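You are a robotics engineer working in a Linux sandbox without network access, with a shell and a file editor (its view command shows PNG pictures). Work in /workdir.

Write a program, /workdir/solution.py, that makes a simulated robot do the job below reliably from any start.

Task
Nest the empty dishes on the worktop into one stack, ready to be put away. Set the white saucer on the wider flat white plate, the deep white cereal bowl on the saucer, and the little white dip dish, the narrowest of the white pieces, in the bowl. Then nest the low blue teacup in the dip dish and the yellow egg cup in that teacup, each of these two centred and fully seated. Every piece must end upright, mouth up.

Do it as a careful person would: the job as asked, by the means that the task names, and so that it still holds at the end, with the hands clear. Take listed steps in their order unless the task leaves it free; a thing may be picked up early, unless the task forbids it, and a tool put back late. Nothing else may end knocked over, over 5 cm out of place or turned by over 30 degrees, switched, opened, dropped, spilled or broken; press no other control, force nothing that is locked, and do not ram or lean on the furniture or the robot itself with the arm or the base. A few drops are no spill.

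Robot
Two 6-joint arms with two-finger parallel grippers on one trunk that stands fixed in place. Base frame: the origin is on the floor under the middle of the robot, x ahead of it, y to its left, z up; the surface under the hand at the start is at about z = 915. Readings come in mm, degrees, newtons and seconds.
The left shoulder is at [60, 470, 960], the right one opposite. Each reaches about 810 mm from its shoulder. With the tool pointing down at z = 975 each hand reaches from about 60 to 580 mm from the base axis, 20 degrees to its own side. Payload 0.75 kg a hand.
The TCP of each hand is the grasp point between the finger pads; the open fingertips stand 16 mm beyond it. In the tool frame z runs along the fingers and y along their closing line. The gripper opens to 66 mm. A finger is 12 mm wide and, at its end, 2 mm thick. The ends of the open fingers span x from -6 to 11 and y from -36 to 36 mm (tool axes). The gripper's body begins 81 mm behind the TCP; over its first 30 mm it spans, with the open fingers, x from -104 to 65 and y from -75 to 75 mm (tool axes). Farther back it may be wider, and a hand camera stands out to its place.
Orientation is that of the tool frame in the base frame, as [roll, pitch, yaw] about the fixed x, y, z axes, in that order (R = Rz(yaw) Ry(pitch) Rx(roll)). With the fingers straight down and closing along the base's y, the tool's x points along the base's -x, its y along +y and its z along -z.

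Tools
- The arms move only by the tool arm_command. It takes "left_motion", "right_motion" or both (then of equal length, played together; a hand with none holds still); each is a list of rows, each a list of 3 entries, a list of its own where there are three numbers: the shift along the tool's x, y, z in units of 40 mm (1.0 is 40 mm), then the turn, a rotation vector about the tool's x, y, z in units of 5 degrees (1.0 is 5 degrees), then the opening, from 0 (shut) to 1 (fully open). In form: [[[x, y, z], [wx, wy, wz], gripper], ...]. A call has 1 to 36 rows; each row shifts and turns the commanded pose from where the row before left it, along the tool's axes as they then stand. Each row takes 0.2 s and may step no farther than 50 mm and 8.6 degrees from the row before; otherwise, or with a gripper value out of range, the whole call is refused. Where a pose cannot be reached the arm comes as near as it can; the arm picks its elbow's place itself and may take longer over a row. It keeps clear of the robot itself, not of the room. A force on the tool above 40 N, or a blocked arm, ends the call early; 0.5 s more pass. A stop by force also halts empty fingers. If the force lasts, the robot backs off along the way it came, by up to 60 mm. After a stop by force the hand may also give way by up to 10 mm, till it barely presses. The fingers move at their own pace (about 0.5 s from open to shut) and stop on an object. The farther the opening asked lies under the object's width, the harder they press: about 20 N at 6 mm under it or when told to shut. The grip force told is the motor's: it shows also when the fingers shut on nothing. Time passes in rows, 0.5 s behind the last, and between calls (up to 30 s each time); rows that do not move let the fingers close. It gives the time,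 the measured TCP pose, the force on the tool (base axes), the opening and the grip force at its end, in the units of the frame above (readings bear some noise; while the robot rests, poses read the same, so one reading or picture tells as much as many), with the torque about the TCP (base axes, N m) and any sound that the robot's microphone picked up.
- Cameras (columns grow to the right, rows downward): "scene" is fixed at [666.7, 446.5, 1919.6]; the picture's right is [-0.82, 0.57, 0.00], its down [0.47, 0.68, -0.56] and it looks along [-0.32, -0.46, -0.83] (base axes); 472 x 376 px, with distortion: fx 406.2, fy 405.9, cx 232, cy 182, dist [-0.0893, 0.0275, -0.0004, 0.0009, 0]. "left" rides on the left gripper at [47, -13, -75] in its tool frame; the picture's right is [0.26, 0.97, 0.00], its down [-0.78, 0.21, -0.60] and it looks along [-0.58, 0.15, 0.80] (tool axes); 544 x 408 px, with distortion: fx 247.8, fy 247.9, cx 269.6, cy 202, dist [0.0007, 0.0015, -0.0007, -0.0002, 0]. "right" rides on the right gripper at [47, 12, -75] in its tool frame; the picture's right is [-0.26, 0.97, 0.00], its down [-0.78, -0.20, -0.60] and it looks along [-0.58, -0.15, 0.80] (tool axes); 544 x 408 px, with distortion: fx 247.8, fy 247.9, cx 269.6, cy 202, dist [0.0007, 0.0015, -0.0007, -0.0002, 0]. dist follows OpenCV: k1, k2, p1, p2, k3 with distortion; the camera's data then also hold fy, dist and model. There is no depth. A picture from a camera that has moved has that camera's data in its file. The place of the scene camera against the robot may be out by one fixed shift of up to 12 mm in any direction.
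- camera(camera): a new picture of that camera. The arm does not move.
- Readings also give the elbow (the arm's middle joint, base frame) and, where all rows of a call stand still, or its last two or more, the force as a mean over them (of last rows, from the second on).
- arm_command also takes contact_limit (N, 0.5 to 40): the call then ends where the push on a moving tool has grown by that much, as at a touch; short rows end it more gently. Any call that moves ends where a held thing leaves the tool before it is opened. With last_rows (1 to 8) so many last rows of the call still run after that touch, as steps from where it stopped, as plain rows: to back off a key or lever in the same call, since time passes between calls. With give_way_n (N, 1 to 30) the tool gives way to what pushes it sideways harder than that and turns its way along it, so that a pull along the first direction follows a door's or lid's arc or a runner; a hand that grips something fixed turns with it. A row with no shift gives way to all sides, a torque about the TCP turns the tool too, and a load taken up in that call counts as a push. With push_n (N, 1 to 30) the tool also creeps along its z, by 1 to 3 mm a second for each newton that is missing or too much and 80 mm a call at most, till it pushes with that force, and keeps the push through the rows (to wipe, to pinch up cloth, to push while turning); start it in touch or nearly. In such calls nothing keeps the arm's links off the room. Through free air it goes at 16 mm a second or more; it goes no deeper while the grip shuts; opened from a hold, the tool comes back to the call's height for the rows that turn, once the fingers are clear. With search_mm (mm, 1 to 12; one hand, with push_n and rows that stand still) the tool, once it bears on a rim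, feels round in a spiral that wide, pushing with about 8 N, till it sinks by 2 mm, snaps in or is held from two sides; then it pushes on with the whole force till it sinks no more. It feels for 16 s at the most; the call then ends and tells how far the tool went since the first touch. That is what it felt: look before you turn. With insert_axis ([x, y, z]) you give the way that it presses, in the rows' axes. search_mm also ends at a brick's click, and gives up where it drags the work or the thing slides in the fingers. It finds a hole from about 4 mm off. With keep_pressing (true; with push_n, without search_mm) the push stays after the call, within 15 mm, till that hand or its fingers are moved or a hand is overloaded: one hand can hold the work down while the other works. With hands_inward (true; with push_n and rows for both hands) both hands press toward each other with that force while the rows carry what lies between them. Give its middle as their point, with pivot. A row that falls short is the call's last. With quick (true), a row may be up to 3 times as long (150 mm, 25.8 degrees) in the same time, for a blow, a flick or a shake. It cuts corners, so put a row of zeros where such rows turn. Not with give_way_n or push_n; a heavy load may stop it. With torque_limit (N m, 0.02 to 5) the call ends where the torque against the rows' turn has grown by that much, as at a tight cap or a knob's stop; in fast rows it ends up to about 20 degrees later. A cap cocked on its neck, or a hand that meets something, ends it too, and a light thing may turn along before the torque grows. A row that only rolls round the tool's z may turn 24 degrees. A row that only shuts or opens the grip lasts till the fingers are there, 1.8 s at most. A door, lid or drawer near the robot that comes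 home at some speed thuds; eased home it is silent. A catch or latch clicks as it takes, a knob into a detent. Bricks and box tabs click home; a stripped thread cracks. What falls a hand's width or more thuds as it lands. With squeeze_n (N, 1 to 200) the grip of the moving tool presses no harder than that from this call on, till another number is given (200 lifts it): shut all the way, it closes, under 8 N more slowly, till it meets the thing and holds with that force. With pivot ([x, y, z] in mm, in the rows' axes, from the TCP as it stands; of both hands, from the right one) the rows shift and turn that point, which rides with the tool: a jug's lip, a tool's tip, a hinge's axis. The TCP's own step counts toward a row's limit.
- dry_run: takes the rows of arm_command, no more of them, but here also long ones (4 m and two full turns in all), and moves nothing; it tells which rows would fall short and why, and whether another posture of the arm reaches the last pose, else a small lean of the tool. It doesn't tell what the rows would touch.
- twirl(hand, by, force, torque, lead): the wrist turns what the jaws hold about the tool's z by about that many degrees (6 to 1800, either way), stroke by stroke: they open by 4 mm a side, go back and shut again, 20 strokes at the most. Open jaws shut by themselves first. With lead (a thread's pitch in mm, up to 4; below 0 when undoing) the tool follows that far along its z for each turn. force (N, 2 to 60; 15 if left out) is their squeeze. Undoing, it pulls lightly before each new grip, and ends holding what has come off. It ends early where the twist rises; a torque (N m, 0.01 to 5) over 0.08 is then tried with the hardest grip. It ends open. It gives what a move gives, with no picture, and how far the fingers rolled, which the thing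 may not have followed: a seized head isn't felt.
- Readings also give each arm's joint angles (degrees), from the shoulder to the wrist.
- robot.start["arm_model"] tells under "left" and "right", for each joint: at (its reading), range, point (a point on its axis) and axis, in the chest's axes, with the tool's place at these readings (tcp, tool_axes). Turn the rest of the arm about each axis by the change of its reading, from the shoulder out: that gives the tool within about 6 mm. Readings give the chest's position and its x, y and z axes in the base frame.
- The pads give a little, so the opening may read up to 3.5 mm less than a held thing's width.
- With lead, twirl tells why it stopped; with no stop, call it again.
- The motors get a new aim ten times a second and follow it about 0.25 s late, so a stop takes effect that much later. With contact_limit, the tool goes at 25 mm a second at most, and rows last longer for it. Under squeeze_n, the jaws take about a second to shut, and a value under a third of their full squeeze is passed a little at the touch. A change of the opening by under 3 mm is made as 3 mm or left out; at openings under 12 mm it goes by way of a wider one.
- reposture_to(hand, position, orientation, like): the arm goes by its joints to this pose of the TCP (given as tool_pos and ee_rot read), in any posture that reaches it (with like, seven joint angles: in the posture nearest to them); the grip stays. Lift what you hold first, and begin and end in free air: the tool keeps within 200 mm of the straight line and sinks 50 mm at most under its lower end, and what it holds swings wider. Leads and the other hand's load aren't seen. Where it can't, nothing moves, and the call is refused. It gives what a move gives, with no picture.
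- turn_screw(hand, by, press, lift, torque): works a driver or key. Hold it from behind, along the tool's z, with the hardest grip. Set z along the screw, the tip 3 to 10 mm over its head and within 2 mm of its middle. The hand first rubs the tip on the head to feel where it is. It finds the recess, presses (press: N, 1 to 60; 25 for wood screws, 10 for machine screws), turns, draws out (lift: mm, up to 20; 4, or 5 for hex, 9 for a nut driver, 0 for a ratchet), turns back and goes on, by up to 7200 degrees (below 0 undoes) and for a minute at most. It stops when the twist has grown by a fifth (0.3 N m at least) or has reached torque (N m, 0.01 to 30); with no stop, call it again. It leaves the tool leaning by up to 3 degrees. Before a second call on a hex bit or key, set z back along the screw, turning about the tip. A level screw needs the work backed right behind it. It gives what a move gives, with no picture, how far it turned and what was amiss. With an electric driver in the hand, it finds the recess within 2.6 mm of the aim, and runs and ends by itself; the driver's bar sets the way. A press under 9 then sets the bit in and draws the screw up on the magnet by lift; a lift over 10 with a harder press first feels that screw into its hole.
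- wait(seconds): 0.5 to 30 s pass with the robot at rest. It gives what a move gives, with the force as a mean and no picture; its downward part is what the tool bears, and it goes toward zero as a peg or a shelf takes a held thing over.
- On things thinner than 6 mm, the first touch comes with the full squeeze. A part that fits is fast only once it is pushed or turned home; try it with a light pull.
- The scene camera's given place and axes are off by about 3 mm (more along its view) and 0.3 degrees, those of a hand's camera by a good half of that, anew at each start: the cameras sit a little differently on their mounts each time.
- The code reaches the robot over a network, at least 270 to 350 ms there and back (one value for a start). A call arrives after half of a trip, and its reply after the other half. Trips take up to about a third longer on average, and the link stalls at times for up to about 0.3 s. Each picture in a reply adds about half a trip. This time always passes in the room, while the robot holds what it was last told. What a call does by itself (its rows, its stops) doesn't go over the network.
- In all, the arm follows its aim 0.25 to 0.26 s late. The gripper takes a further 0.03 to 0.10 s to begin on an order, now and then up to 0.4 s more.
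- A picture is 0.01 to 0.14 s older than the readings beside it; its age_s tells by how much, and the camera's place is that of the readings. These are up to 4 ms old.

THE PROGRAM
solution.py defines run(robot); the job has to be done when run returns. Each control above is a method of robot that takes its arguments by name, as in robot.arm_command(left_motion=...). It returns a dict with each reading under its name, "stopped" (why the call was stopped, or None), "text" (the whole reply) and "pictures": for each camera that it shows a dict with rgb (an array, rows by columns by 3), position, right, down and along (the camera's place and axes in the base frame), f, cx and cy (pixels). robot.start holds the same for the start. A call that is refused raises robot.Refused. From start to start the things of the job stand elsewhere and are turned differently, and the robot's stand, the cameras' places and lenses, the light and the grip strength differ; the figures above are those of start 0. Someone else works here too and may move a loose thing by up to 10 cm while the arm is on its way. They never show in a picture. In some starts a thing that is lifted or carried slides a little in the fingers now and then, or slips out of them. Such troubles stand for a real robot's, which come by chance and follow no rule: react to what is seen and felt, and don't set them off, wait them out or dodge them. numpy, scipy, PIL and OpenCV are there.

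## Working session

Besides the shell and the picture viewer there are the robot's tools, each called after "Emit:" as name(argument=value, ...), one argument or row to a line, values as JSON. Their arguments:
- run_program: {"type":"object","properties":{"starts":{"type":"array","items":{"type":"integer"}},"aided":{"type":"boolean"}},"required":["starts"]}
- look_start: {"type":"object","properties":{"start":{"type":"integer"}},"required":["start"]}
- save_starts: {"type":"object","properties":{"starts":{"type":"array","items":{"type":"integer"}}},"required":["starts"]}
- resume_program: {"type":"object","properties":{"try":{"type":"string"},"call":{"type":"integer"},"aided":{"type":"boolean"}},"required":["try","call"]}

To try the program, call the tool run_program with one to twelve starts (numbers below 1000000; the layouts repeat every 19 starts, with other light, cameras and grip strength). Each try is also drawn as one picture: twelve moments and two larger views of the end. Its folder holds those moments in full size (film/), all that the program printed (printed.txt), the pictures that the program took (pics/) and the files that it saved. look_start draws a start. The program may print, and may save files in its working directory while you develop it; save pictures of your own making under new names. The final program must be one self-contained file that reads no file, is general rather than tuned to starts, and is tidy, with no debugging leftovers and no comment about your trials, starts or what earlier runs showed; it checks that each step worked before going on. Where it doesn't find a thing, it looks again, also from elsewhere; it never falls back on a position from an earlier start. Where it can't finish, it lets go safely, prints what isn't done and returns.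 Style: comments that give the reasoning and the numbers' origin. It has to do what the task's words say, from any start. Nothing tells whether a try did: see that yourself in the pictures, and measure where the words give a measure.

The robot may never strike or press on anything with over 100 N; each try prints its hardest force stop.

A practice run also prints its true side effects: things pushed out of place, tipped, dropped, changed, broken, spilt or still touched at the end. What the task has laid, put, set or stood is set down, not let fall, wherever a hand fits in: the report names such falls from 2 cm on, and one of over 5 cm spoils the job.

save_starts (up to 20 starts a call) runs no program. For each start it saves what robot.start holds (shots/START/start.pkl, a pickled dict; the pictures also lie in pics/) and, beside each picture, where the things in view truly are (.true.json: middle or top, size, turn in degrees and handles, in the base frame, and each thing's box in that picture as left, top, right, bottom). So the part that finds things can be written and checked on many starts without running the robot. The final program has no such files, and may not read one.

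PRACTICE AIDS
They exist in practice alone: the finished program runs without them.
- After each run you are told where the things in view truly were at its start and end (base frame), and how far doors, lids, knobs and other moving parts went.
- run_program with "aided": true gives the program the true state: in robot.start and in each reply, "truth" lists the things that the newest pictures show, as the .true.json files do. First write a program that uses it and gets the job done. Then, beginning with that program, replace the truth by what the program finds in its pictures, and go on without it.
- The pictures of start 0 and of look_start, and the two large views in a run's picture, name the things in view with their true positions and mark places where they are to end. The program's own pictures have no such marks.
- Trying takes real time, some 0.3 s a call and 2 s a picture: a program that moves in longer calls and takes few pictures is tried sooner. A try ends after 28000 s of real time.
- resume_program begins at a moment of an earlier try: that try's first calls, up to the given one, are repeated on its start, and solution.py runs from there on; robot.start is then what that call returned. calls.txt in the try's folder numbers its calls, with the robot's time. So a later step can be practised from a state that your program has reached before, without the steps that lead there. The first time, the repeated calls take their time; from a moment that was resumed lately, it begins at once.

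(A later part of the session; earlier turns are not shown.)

Emit:
run_program(
  starts=[38,39,40,41,42,43,44,45,46,47,48,56],
  aided=true,
)

```text
start 38: the program ran to its end; ended at 689 s after 289 calls; force stops 0; side effects: none; picture: runs/016_start38/film.png
truly, at the start (base frame, mm): saucer middle [435.0, 256.0, 925.0], turned 111.0 degrees; side plate middle [312.0, -138.0, 925.0], turned 7.0 degrees; cereal bowl middle [364.0, -496.0, 949.0], turned -12.0 degrees; dip dish middle [497.0, -333.0, 930.0], turned 86.0 degrees; teacup middle [485.0, 70.0, 946.0], turned -159.0 degrees; egg cup middle [666.0, -251.0, 946.0], turned -85.0 degrees; dish brush middle [530.0, 530.0, 935.0], turned 88.0 degrees
truly, at the end (base frame, mm): saucer middle [317.0, -137.0, 931.0], turned 64.0 degrees; side plate middle [314.0, -137.0, 925.0], turned 9.0 degrees; cereal bowl middle [315.0, -141.0, 961.0], turned 30.0 degrees; dip dish middle [313.0, -141.0, 950.0], turned 108.0 degrees; teacup middle [311.0, -396.0, 946.0], turned 162.0 degrees; egg cup middle [666.0, -251.0, 946.0], turned -85.0 degrees; dish brush middle [530.0, 530.0, 935.0], turned 88.0 degrees
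truly, parts that move: kettle switch turns from 0 (shut) to 14 (open) degrees: 0 at the start, 0 to 0 on the way, 0 at the end; kettle lid turns from 0 (shut) to 82 (open) degrees: -0 at the start, -0 to -0 on the way, -0 at the end; caddy extension slides from 100 (shut) to 0 (open) mm: 0 at the start, 0 to 0 on the way, 0 at the end
The dip dish does not sit well.
The dip dish does not sit well.
Trying again: the dip dish is not where it was
Not finished: the saucer is nowhere to be seen.  Not in the stack: saucer, bowl, dip dish, teacup, egg cup

start 39: the program ran to its end; ended at 643 s after 277 calls; force stops 0; side effects: none; picture: runs/016_start39/film.png
truly, at the start (base frame, mm): saucer middle [345.0, 379.0, 925.0], turned 3.0 degrees; side plate middle [321.0, 39.0, 925.0], turned -5.0 degrees; cereal bowl middle [409.0, -341.0, 949.0], turned 22.0 degrees; dip dish middle [490.0, -172.0, 930.0], turned -104.0 degrees; teacup middle [501.0, 328.0, 946.0], turned -73.0 degrees; egg cup middle [664.0, -84.0, 946.0], turned -176.0 degrees
truly, at the end (base frame, mm): saucer middle [323.0, 40.0, 931.0], turned -9.0 degrees; side plate middle [321.0, 40.0, 925.0], turned -5.0 degrees; cereal bowl middle [323.0, 47.0, 961.0], turned 71.0 degrees; dip dish middle [320.0, 48.0, 950.0], turned -68.0 degrees; teacup middle [320.0, 390.0, 946.0], turned -95.0 degrees; egg cup middle [664.0, -84.0, 946.0], turned -176.0 degrees; dish brush middle [530.0, 680.0, 935.0], turned 88.0 degrees; blue dish cloth middle [566.0, -636.0, 919.0], its own corners [[584.0, -639.0, 917.0], [485.0, -705.0, 919.0], [631.0, -693.0, 916.0], [623.0, -548.0, 918.0]], 73% lying open
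truly, parts that move: kettle switch turns from 0 (shut) to 14 (open) degrees: 0 at the start, 0 to 0 on the way, 0 at the end; kettle lid turns from 0 (shut) to 82 (open) degrees: -0 at the start, -0 to -0 on the way, -0 at the end; second drawer slides from 0 (shut) to 575 (open) mm: 0 at the start, 0 to 0 on the way, 0 at the end; left base cupboard door turns from 0 (shut) to 108 (open) degrees: 0 at the start, 0 to 0 on the way, 0 at the end; spray bottle trigger turns from 0 (shut) to 20 (open) degrees: -0 at the start, -0 to -0 on the way, -0 at the end
Trying again: the saucer is not where it was
The dip dish does not sit well.
The dip dish does not sit well.
Trying again: the dip dish is not where it was
Not finished: the bowl is nowhere to be seen.  Not in the stack: dip dish, teacup, egg cup

start 40: the program ran to its end; ended at 629 s after 250 calls; force stops 0; side effects: none; picture: runs/016_start40/film.png
truly, at the start (base frame, mm): saucer middle [315.0, 353.0, 925.0], turned 67.0 degrees; side plate middle [408.0, -22.0, 925.0], turned 173.0 degrees; cereal bowl middle [386.0, -251.0, 949.0], turned 170.0 degrees; dip dish middle [577.0, -387.0, 930.0], turned -128.0 degrees; teacup middle [427.0, 163.0, 946.0], turned -161.0 degrees; egg cup middle [674.0, -140.0, 946.0], turned 126.0 degrees; dish brush middle [530.0, 630.0, 935.0], turned 88.0 degrees
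truly, at the end (base frame, mm): saucer middle [405.0, -30.0, 931.0], turned 36.0 degrees; side plate middle [408.0, -22.0, 925.0], turned 173.0 degrees; cereal bowl middle [401.0, -26.0, 961.0], turned 174.0 degrees; dip dish middle [399.0, -22.0, 950.0], turned -72.0 degrees; teacup middle [303.0, -341.0, 946.0], turned 162.0 degrees; egg cup middle [674.0, -140.0, 946.0], turned 126.0 degrees; dish brush middle [530.0, 630.0, 935.0], turned 88.0 degrees
truly, parts that move: kettle switch turns from 0 (shut) to 14 (open) degrees: 0 at the start, 0 to 0 on the way, 0 at the end; spray bottle trigger turns from 0 (shut) to 20 (open) degrees: -0 at the start, -0 to -0 on the way, -0 at the end; kettle lid turns from 0 (shut) to 82 (open) degrees: -0 at the start, -0 to -0 on the way, -0 at the end; top drawer slides from 0 (shut) to 575 (open) mm: 0 at the start, 0 to 0 on the way, 0 at the end; second drawer slides from 0 (shut) to 575 (open) mm: 0 at the start, 0 to 0 on the way, 0 at the end; left base cupboard door turns from 0 (shut) to 108 (open) degrees: 0 at the start, 0 to 0 on the way, 0 at the end; caddy extension slides from 100 (shut) to 0 (open) mm: 0 at the start, 0 to 0 on the way, 0 at the end; caddy cloth rail turns from 0 (shut) to 55 (open) degrees: 0 at the start, 0 to 0 on the way, 0 at the end
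The dip dish does not sit well.
The dip dish does not sit well.
Trying again: the dip dish is not where it was
Not finished: the bowl is nowhere to be seen.  Not in the stack: dip dish, teacup, egg cup

start 41: the program ran to its end; ended at 505 s after 221 calls; force stops 0; side effects: none; picture: runs/016_start41/film.png
truly, at the start (base frame, mm): saucer middle [472.0, 218.0, 925.0], turned -97.0 degrees; side plate middle [470.0, 11.0, 925.0], turned -174.0 degrees; cereal bowl middle [401.0, -270.0, 949.0], turned 176.0 degrees; dip dish middle [598.0, -242.0, 930.0], turned 121.0 degrees; teacup middle [582.0, 373.0, 946.0], turned -176.0 degrees; egg cup middle [727.0, -163.0, 946.0], turned -116.0 degrees
truly, at the end (base frame, mm): saucer middle [474.0, -14.0, 931.0], turned -138.0 degrees; side plate middle [470.0, 10.0, 925.0], turned -174.0 degrees; cereal bowl middle [471.0, -19.0, 961.0], turned 168.0 degrees; dip dish middle [469.0, -23.0, 950.0], turned 137.0 degrees; teacup middle [582.0, 373.0, 946.0], turned -176.0 degrees; egg cup middle [727.0, -163.0, 946.0], turned -116.0 degrees
truly, parts that move: kettle switch turns from 0 (shut) to 14 (open) degrees: 0 at the start, 0 to 0 on the way, 0 at the end; kettle lid turns from 0 (shut) to 82 (open) degrees: -0 at the start, -0 to -0 on the way, -0 at the end
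The dip dish does not sit well.
Trying again: the dip dish does not show over the stack
Trying again: stopped in row 9 (left hand): the held thing left the tool; the commanded pose is now the measured one
Not finished: the bowl is nowhere to be seen.  Not in the stack: dip dish, teacup, egg cup

start 42: the program ran to its end; ended at 819 s after 351 calls; force stops 0; side effects: none; picture: runs/016_start42/film.png
truly, at the start (base frame, mm): saucer middle [402.0, 337.0, 925.0], turned -142.0 degrees; side plate middle [449.0, 23.0, 925.0], turned -158.0 degrees; cereal bowl middle [402.0, -330.0, 949.0], turned -113.0 degrees; dip dish middle [669.0, -256.0, 930.0], turned -94.0 degrees; teacup middle [590.0, 300.0, 946.0], turned 63.0 degrees; egg cup middle [695.0, -107.0, 946.0], turned 121.0 degrees
truly, at the end (base frame, mm): saucer middle [453.0, 25.0, 931.0], turned -175.0 degrees; side plate middle [449.0, 23.0, 925.0], turned -158.0 degrees; cereal bowl middle [460.0, 24.0, 961.0], turned -114.0 degrees; dip dish middle [464.0, 23.0, 950.0], turned -88.0 degrees; teacup middle [472.0, 23.0, 977.0], turned 1.0 degrees; egg cup middle [366.0, -301.0, 946.0], turned 151.0 degrees
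truly, parts that move: top drawer slides from 0 (shut) to 575 (open) mm: 0 at the start, 0 to 0 on the way, 0 at the end; kettle switch turns from 0 (shut) to 14 (open) degrees: 0 at the start, 0 to 0 on the way, 0 at the end; kettle lid turns from 0 (shut) to 82 (open) degrees: -0 at the start, -0 to -0 on the way, -0 at the end; second drawer slides from 0 (shut) to 575 (open) mm: 0 at the start, 0 to 0 on the way, 0 at the end; left base cupboard door turns from 0 (shut) to 108 (open) degrees: 0 at the start, 0 to 0 on the way, 0 at the end; spray bottle trigger turns from 0 (shut) to 20 (open) degrees: -0 at the start, -0 to -0 on the way, -0 at the end; right base cupboard door turns from 0 (shut) to 108 (open) degrees: 0 at the start, 0 to 0 on the way, 0 at the end; caddy extension slides from 100 (shut) to 0 (open) mm: 0 at the start, 0 to 0 on the way, 0 at the end
The teacup does not sit well.
Trying again: stopped in row 18 (right hand): the held thing left the tool; the commanded pose is now the measured one
The dip dish does not sit well.
Trying again: the teacup is not where it was
Not finished: the dip dish is nowhere to be seen.  Not in the stack: teacup, egg cup

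start 43: the program ran to its end; ended at 1119 s after 428 calls; force stops 0; side effects: none; picture: runs/016_start43/film.png
truly, at the start (base frame, mm): saucer middle [286.0, 313.0, 925.0], turned -177.0 degrees; side plate middle [304.0, 105.0, 925.0], turned -90.0 degrees; cereal bowl middle [363.0, -138.0, 949.0], turned -15.0 degrees; dip dish middle [564.0, -50.0, 930.0], turned -72.0 degrees; teacup middle [508.0, 207.0, 946.0], turned -31.0 degrees; egg cup middle [661.0, -106.0, 946.0], turned 19.0 degrees
truly, at the end (base frame, mm): saucer middle [307.0, 111.0, 931.0], turned 173.0 degrees; side plate middle [305.0, 110.0, 925.0], turned -89.0 degrees; cereal bowl middle [300.0, 110.0, 961.0], turned -22.0 degrees; dip dish middle [296.0, 112.0, 950.0], turned -91.0 degrees; teacup middle [302.0, 107.0, 976.0], turned -40.0 degrees; egg cup middle [661.0, -106.0, 946.0], turned 19.0 degrees; blue dish cloth middle [566.0, -586.0, 919.0], its own corners [[584.0, -589.0, 917.0], [485.0, -655.0, 919.0], [631.0, -643.0, 916.0], [623.0, -498.0, 918.0]], 73% lying open
truly, parts that move: kettle switch turns from 0 (shut) to 14 (open) degrees: 0 at the start, 0 to 0 on the way, 0 at the end; kettle lid turns from 0 (shut) to 82 (open) degrees: -0 at the start, -0 to -0 on the way, -0 at the end; spray bottle trigger turns from 0 (shut) to 20 (open) degrees: -0 at the start, -0 to -0 on the way, -0 at the end; top drawer slides from 0 (shut) to 575 (open) mm: 0 at the start, 0 to 0 on the way, 0 at the end; left base cupboard door turns from 0 (shut) to 108 (open) degrees: 0 at the start, 0 to 0 on the way, 0 at the end
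Trying again: the fingers do not get down on the egg cup
The teacup does not sit well.
Trying again: the egg cup is not where it was
The teacup does not sit well.
Trying again: the egg cup is not where it was
The teacup does not sit well.
Trying again: the teacup does not show from a second side
Not finished: the dip dish is nowhere to be seen.  Not in the stack: teacup, egg cup

start 44: the program ran to its end; ended at 659 s after 283 calls; force stops 0; side effects: none; picture: runs/016_start44/film.png
truly, at the start (base frame, mm): saucer middle [338.0, 231.0, 925.0], turned -4.0 degrees; side plate middle [407.0, -8.0, 925.0], turned 136.0 degrees; cereal bowl middle [377.0, -322.0, 949.0], turned 137.0 degrees; dip dish middle [541.0, -315.0, 930.0], turned 92.0 degrees; teacup middle [515.0, 276.0, 946.0], turned 0.0 degrees; egg cup middle [685.0, -81.0, 946.0], turned -153.0 degrees; dish brush middle [580.0, 680.0, 935.0], turned 88.0 degrees
truly, at the end (base frame, mm): saucer middle [408.0, -3.0, 931.0], turned -11.0 degrees; side plate middle [407.0, -4.0, 925.0], turned 137.0 degrees; cereal bowl middle [412.0, 3.0, 961.0], turned 144.0 degrees; dip dish middle [411.0, 7.0, 950.0], turned 141.0 degrees; teacup middle [417.0, 2.0, 976.0], turned -39.0 degrees; egg cup middle [407.0, 10.0, 982.0], turned -160.0 degrees
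truly, parts that move: kettle switch turns from 0 (shut) to 14 (open) degrees: 0 at the start, 0 to 0 on the way, 0 at the end; kettle lid turns from 0 (shut) to 82 (open) degrees: -0 at the start, -0 to -0 on the way, -0 at the end; spray bottle trigger turns from 0 (shut) to 20 (open) degrees: -0 at the start, -0 to -0 on the way, -0 at the end; top drawer slides from 0 (shut) to 575 (open) mm: 0 at the start, 0 to 0 on the way, 0 at the end; left base cupboard door turns from 0 (shut) to 108 (open) degrees: 0 at the start, 0 to 0 on the way, 0 at the end
The teacup does not sit well.
All six dishes are nested.

start 45: the program did not end by itself; ended at 19394 s after 7065 calls; force stops 1, the hardest at 40 N; side effects: none; picture: runs/016_start45/film.png
truly, at the start (base frame, mm): saucer middle [489.0, 351.0, 925.0], turned 82.0 degrees; side plate middle [416.0, -102.0, 925.0], turned -92.0 degrees; cereal bowl middle [391.0, -316.0, 949.0], turned 74.0 degrees; dip dish middle [560.0, -372.0, 930.0], turned -13.0 degrees; teacup middle [566.0, 187.0, 946.0], turned -31.0 degrees; egg cup middle [687.0, -178.0, 946.0], turned -19.0 degrees; dish brush middle [580.0, 630.0, 935.0], turned 88.0 degrees
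truly, at the end (base frame, mm): saucer middle [409.0, -83.0, 931.0], turned 42.0 degrees; side plate middle [410.0, -83.0, 925.0], turned -89.0 degrees; cereal bowl middle [413.0, -85.0, 961.0], turned 72.0 degrees; dip dish middle [418.0, -86.0, 950.0], turned 4.0 degrees; teacup middle [423.0, -92.0, 977.0], turned -57.0 degrees; egg cup middle [672.0, -185.0, 946.0], turned -12.0 degrees
truly, parts that move: kettle switch turns from 0 (shut) to 14 (open) degrees: 0 at the start, 0 to 0 on the way, 0 at the end; spray bottle trigger turns from 0 (shut) to 20 (open) degrees: -0 at the start, -0 to -0 on the way, -0 at the end; kettle lid turns from 0 (shut) to 82 (open) degrees: -0 at the start, -0 to -0 on the way, -0 at the end; left base cupboard door turns from 0 (shut) to 108 (open) degrees: 0 at the start, 0 to 0 on the way, 0 at the end
The saucer does not sit well.
Trying again: stopped in row 5 (right hand): the force on the tool passed its limit at 40 N (the readings are from after the stop); the commanded pose is now the measured one
Trying again: the egg cup is not where it was
The teacup does not sit well.

start 46: the program ran to its end; ended at 748 s after 327 calls; force stops 0; side effects: none; picture: runs/016_start46/film.png
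truly, at the start (base frame, mm): saucer middle [381.0, 340.0, 925.0], turned -98.0 degrees; side plate middle [480.0, -80.0, 925.0], turned -90.0 degrees; cereal bowl middle [373.0, -407.0, 949.0], turned -83.0 degrees; dip dish middle [624.0, -369.0, 930.0], turned 88.0 degrees; teacup middle [585.0, 110.0, 946.0], turned -84.0 degrees; egg cup middle [541.0, -224.0, 946.0], turned -1.0 degrees; dish brush middle [580.0, 580.0, 935.0], turned 88.0 degrees
truly, at the end (base frame, mm): saucer middle [477.0, -82.0, 931.0], turned -119.0 degrees; side plate middle [480.0, -80.0, 925.0], turned -90.0 degrees; cereal bowl middle [478.0, -81.0, 961.0], turned -77.0 degrees; dip dish middle [480.0, -77.0, 950.0], turned 132.0 degrees; teacup middle [341.0, -349.0, 946.0], turned -129.0 degrees; egg cup middle [541.0, -224.0, 946.0], turned -1.0 degrees; dish brush middle [580.0, 580.0, 935.0], turned 88.0 degrees
truly, parts that move: kettle switch turns from 0 (shut) to 14 (open) degrees: 0 at the start, 0 to 0 on the way, 0 at the end; kettle lid turns from 0 (shut) to 82 (open) degrees: -0 at the start, -0 to -0 on the way, -0 at the end; top drawer slides from 0 (shut) to 575 (open) mm: 0 at the start, 0 to 0 on the way, 0 at the end; second drawer slides from 0 (shut) to 575 (open) mm: 0 at the start, 0 to 0 on the way, 0 at the end; spray bottle trigger turns from 0 (shut) to 20 (open) degrees: -0 at the start, -0 to -0 on the way, -0 at the end
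The bowl does not sit well.
The dip dish does not sit well.
The dip dish does not sit well.
Trying again: the dip dish is not where it was
Not finished: the bowl is nowhere to be seen.  Not in the stack: dip dish, teacup, egg cup

start 47: the program ran to its end; ended at 829 s after 364 calls; force stops 0; side effects: none; picture: runs/016_start47/film.png
truly, at the start (base frame, mm): saucer middle [326.0, 157.0, 925.0], turned -6.0 degrees; side plate middle [480.0, -180.0, 925.0], turned -90.0 degrees; cereal bowl middle [400.0, -392.0, 949.0], turned 15.0 degrees; dip dish middle [604.0, -377.0, 930.0], turned -13.0 degrees; teacup middle [560.0, 16.0, 946.0], turned 142.0 degrees; egg cup middle [771.0, -242.0, 946.0], turned 21.0 degrees; dish brush middle [580.0, 480.0, 935.0], turned 88.0 degrees
truly, at the end (base frame, mm): saucer middle [474.0, -173.0, 931.0], turned -37.0 degrees; side plate middle [477.0, -178.0, 925.0], turned -87.0 degrees; cereal bowl middle [476.0, -175.0, 961.0], turned 20.0 degrees; dip dish middle [476.0, -176.0, 950.0], turned -14.0 degrees; teacup middle [301.0, -313.0, 946.0], turned 171.0 degrees; egg cup middle [771.0, -242.0, 946.0], turned 21.0 degrees; dish brush middle [580.0, 480.0, 935.0], turned 88.0 degrees
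truly, parts that move: spray bottle trigger turns from 0 (shut) to 20 (open) degrees: -0 at the start, -0 to -0 on the way, -0 at the end; kettle switch turns from 0 (shut) to 14 (open) degrees: 0 at the start, 0 to 0 on the way, 0 at the end; kettle lid turns from 0 (shut) to 82 (open) degrees: -0 at the start, -0 to -0 on the way, -0 at the end; top drawer slides from 0 (shut) to 575 (open) mm: 0 at the start, 0 to 0 on the way, 0 at the end; left base cupboard door turns from 0 (shut) to 108 (open) degrees: 0 at the start, 0 to 0 on the way, 0 at the end; caddy extension slides from 100 (shut) to 0 (open) mm: 0 at the start, 0 to 0 on the way, 0 at the end
Trying again: the saucer no longer shows over the stack
The saucer does not sit well.
The dip dish does not sit well.
The dip dish does not sit well.
Trying again: the dip dish is not where it was
Not finished: the bowl is nowhere to be seen.  Not in the stack: dip dish, teacup, egg cup

start 48: the program ran to its end; ended at 830 s after 320 calls; force stops 0; side effects: none; picture: runs/016_start48/film.png
truly, at the start (base frame, mm): saucer middle [297.0, 235.0, 925.0], turned 43.0 degrees; side plate middle [358.0, -91.0, 925.0], turned 73.0 degrees; cereal bowl middle [339.0, -372.0, 949.0], turned 79.0 degrees; dip dish middle [524.0, -287.0, 930.0], turned 139.0 degrees; teacup middle [472.0, 153.0, 946.0], turned -99.0 degrees; egg cup middle [652.0, -301.0, 946.0], turned 163.0 degrees; dish brush middle [530.0, 530.0, 935.0], turned 88.0 degrees
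truly, at the end (base frame, mm): saucer middle [355.0, -91.0, 931.0], turned 32.0 degrees; side plate middle [358.0, -91.0, 925.0], turned 73.0 degrees; cereal bowl middle [352.0, -98.0, 961.0], turned 84.0 degrees; dip dish middle [351.0, -97.0, 950.0], turned 141.0 degrees; teacup middle [346.0, -102.0, 976.0], turned -142.0 degrees; egg cup middle [355.0, -94.0, 982.0], turned -179.0 degrees; dish brush middle [530.0, 530.0, 935.0], turned 88.0 degrees
truly, parts that move: kettle switch turns from 0 (shut) to 14 (open) degrees: 0 at the start, 0 to 0 on the way, 0 at the end; kettle lid turns from 0 (shut) to 82 (open) degrees: -0 at the start, -0 to -0 on the way, -0 at the end; spray bottle trigger turns from 0 (shut) to 20 (open) degrees: -0 at the start, -0 to -0 on the way, -0 at the end; top drawer slides from 0 (shut) to 575 (open) mm: 0 at the start, 0 to 0 on the way, 0 at the end; second drawer slides from 0 (shut) to 575 (open) mm: 0 at the start, 0 to 0 on the way, 0 at the end; left base cupboard door turns from 0 (shut) to 108 (open) degrees: 0 at the start, 0 to 0 on the way, 0 at the end; caddy extension slides from 100 (shut) to 0 (open) mm: 0 at the start, 0 to 0 on the way, 0 at the end
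The teacup does not sit well.
The dip dish does not sit well.
Trying again: the egg cup is not where it was
Not finished: the egg cup is nowhere to be seen.  Not in the stack: saucer, bowl, dip dish, teacup, egg cup

start 56: the program ran to its end; ended at 334 s after 138 calls; force stops 0; side effects: none; picture: runs/016_start56/film.png
truly, at the start (base frame, mm): saucer middle [287.0, 715.0, 925.0], turned 153.0 degrees; side plate middle [373.0, 362.0, 925.0], turned -107.0 degrees; cereal bowl middle [306.0, 68.0, 949.0], turned -52.0 degrees; dip dish middle [531.0, 85.0, 930.0], turned 100.0 degrees; teacup middle [521.0, 648.0, 946.0], turned 36.0 degrees; egg cup middle [634.0, 278.0, 946.0], turned 130.0 degrees; ice cube tray middle [540.0, -520.0, 931.0], turned -88.0 degrees; blue dish cloth middle [566.0, -286.0, 919.0], its own corners [[584.0, -289.0, 917.0], [485.0, -355.0, 919.0], [631.0, -343.0, 916.0], [623.0, -198.0, 918.0]], 73% lying open; teaspoon middle [655.0, -530.0, 922.0], turned -80.0 degrees
truly, at the end (base frame, mm): saucer middle [374.0, 356.0, 931.0], turned 123.0 degrees; side plate middle [373.0, 362.0, 925.0], turned -107.0 degrees; cereal bowl middle [306.0, 68.0, 949.0], turned -52.0 degrees; dip dish middle [531.0, 85.0, 930.0], turned 100.0 degrees; teacup middle [521.0, 648.0, 946.0], turned 36.0 degrees; egg cup middle [634.0, 278.0, 946.0], turned 130.0 degrees; ice cube tray middle [540.0, -520.0, 931.0], turned -88.0 degrees; blue dish cloth middle [566.0, -286.0, 919.0], its own corners [[584.0, -289.0, 917.0], [485.0, -355.0, 919.0], [631.0, -343.0, 916.0], [623.0, -198.0, 918.0]], 73% lying open
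truly, parts that move: spray bottle trigger turns from 0 (shut) to 20 (open) degrees: -0 at the start, -0 to -0 on the way, -0 at the end; kettle switch turns from 0 (shut) to 14 (open) degrees: 0 at the start, 0 to 0 on the way, 0 at the end; kettle lid turns from 0 (shut) to 82 (open) degrees: -0 at the start, -0 to -0 on the way, -0 at the end; top drawer slides from 0 (shut) to 575 (open) mm: 0 at the start, 0 to 0 on the way, 0 at the end; left base cupboard door turns from 0 (shut) to 108 (open) degrees: 0 at the start, 0 to 0 on the way, 0 at the end
The saucer does not sit well.
Trying again: the saucer no longer shows over the stack
Not finished: the plate is nowhere to be seen.  Not in the stack: saucer, bowl, dip dish, teacup, egg cup
```

```bash
cd /workdir; ls; ls runs | tail -15; wc -l src/*; nproc; free -g
```

```text
__pycache__
dev
pics
runs
shots
solution.py
src
src_v1
start0
015_start10
015_start13
015_start18
016_start38
016_start39
016_start40
016_start41
016_start42
016_start43
016_start44
016_start45
016_start46
016_start47
016_start48
016_start56
  233 src/a_model.py
  323 src/b_vision.py
  216 src/c_arm.py
  277 src/d_plan.py
  325 src/e_job.py
 1374 total
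2
               total        used        free      shared  buff/cache   available
Mem:               3           0           3           0           0           3
Swap:              0           0           0
```

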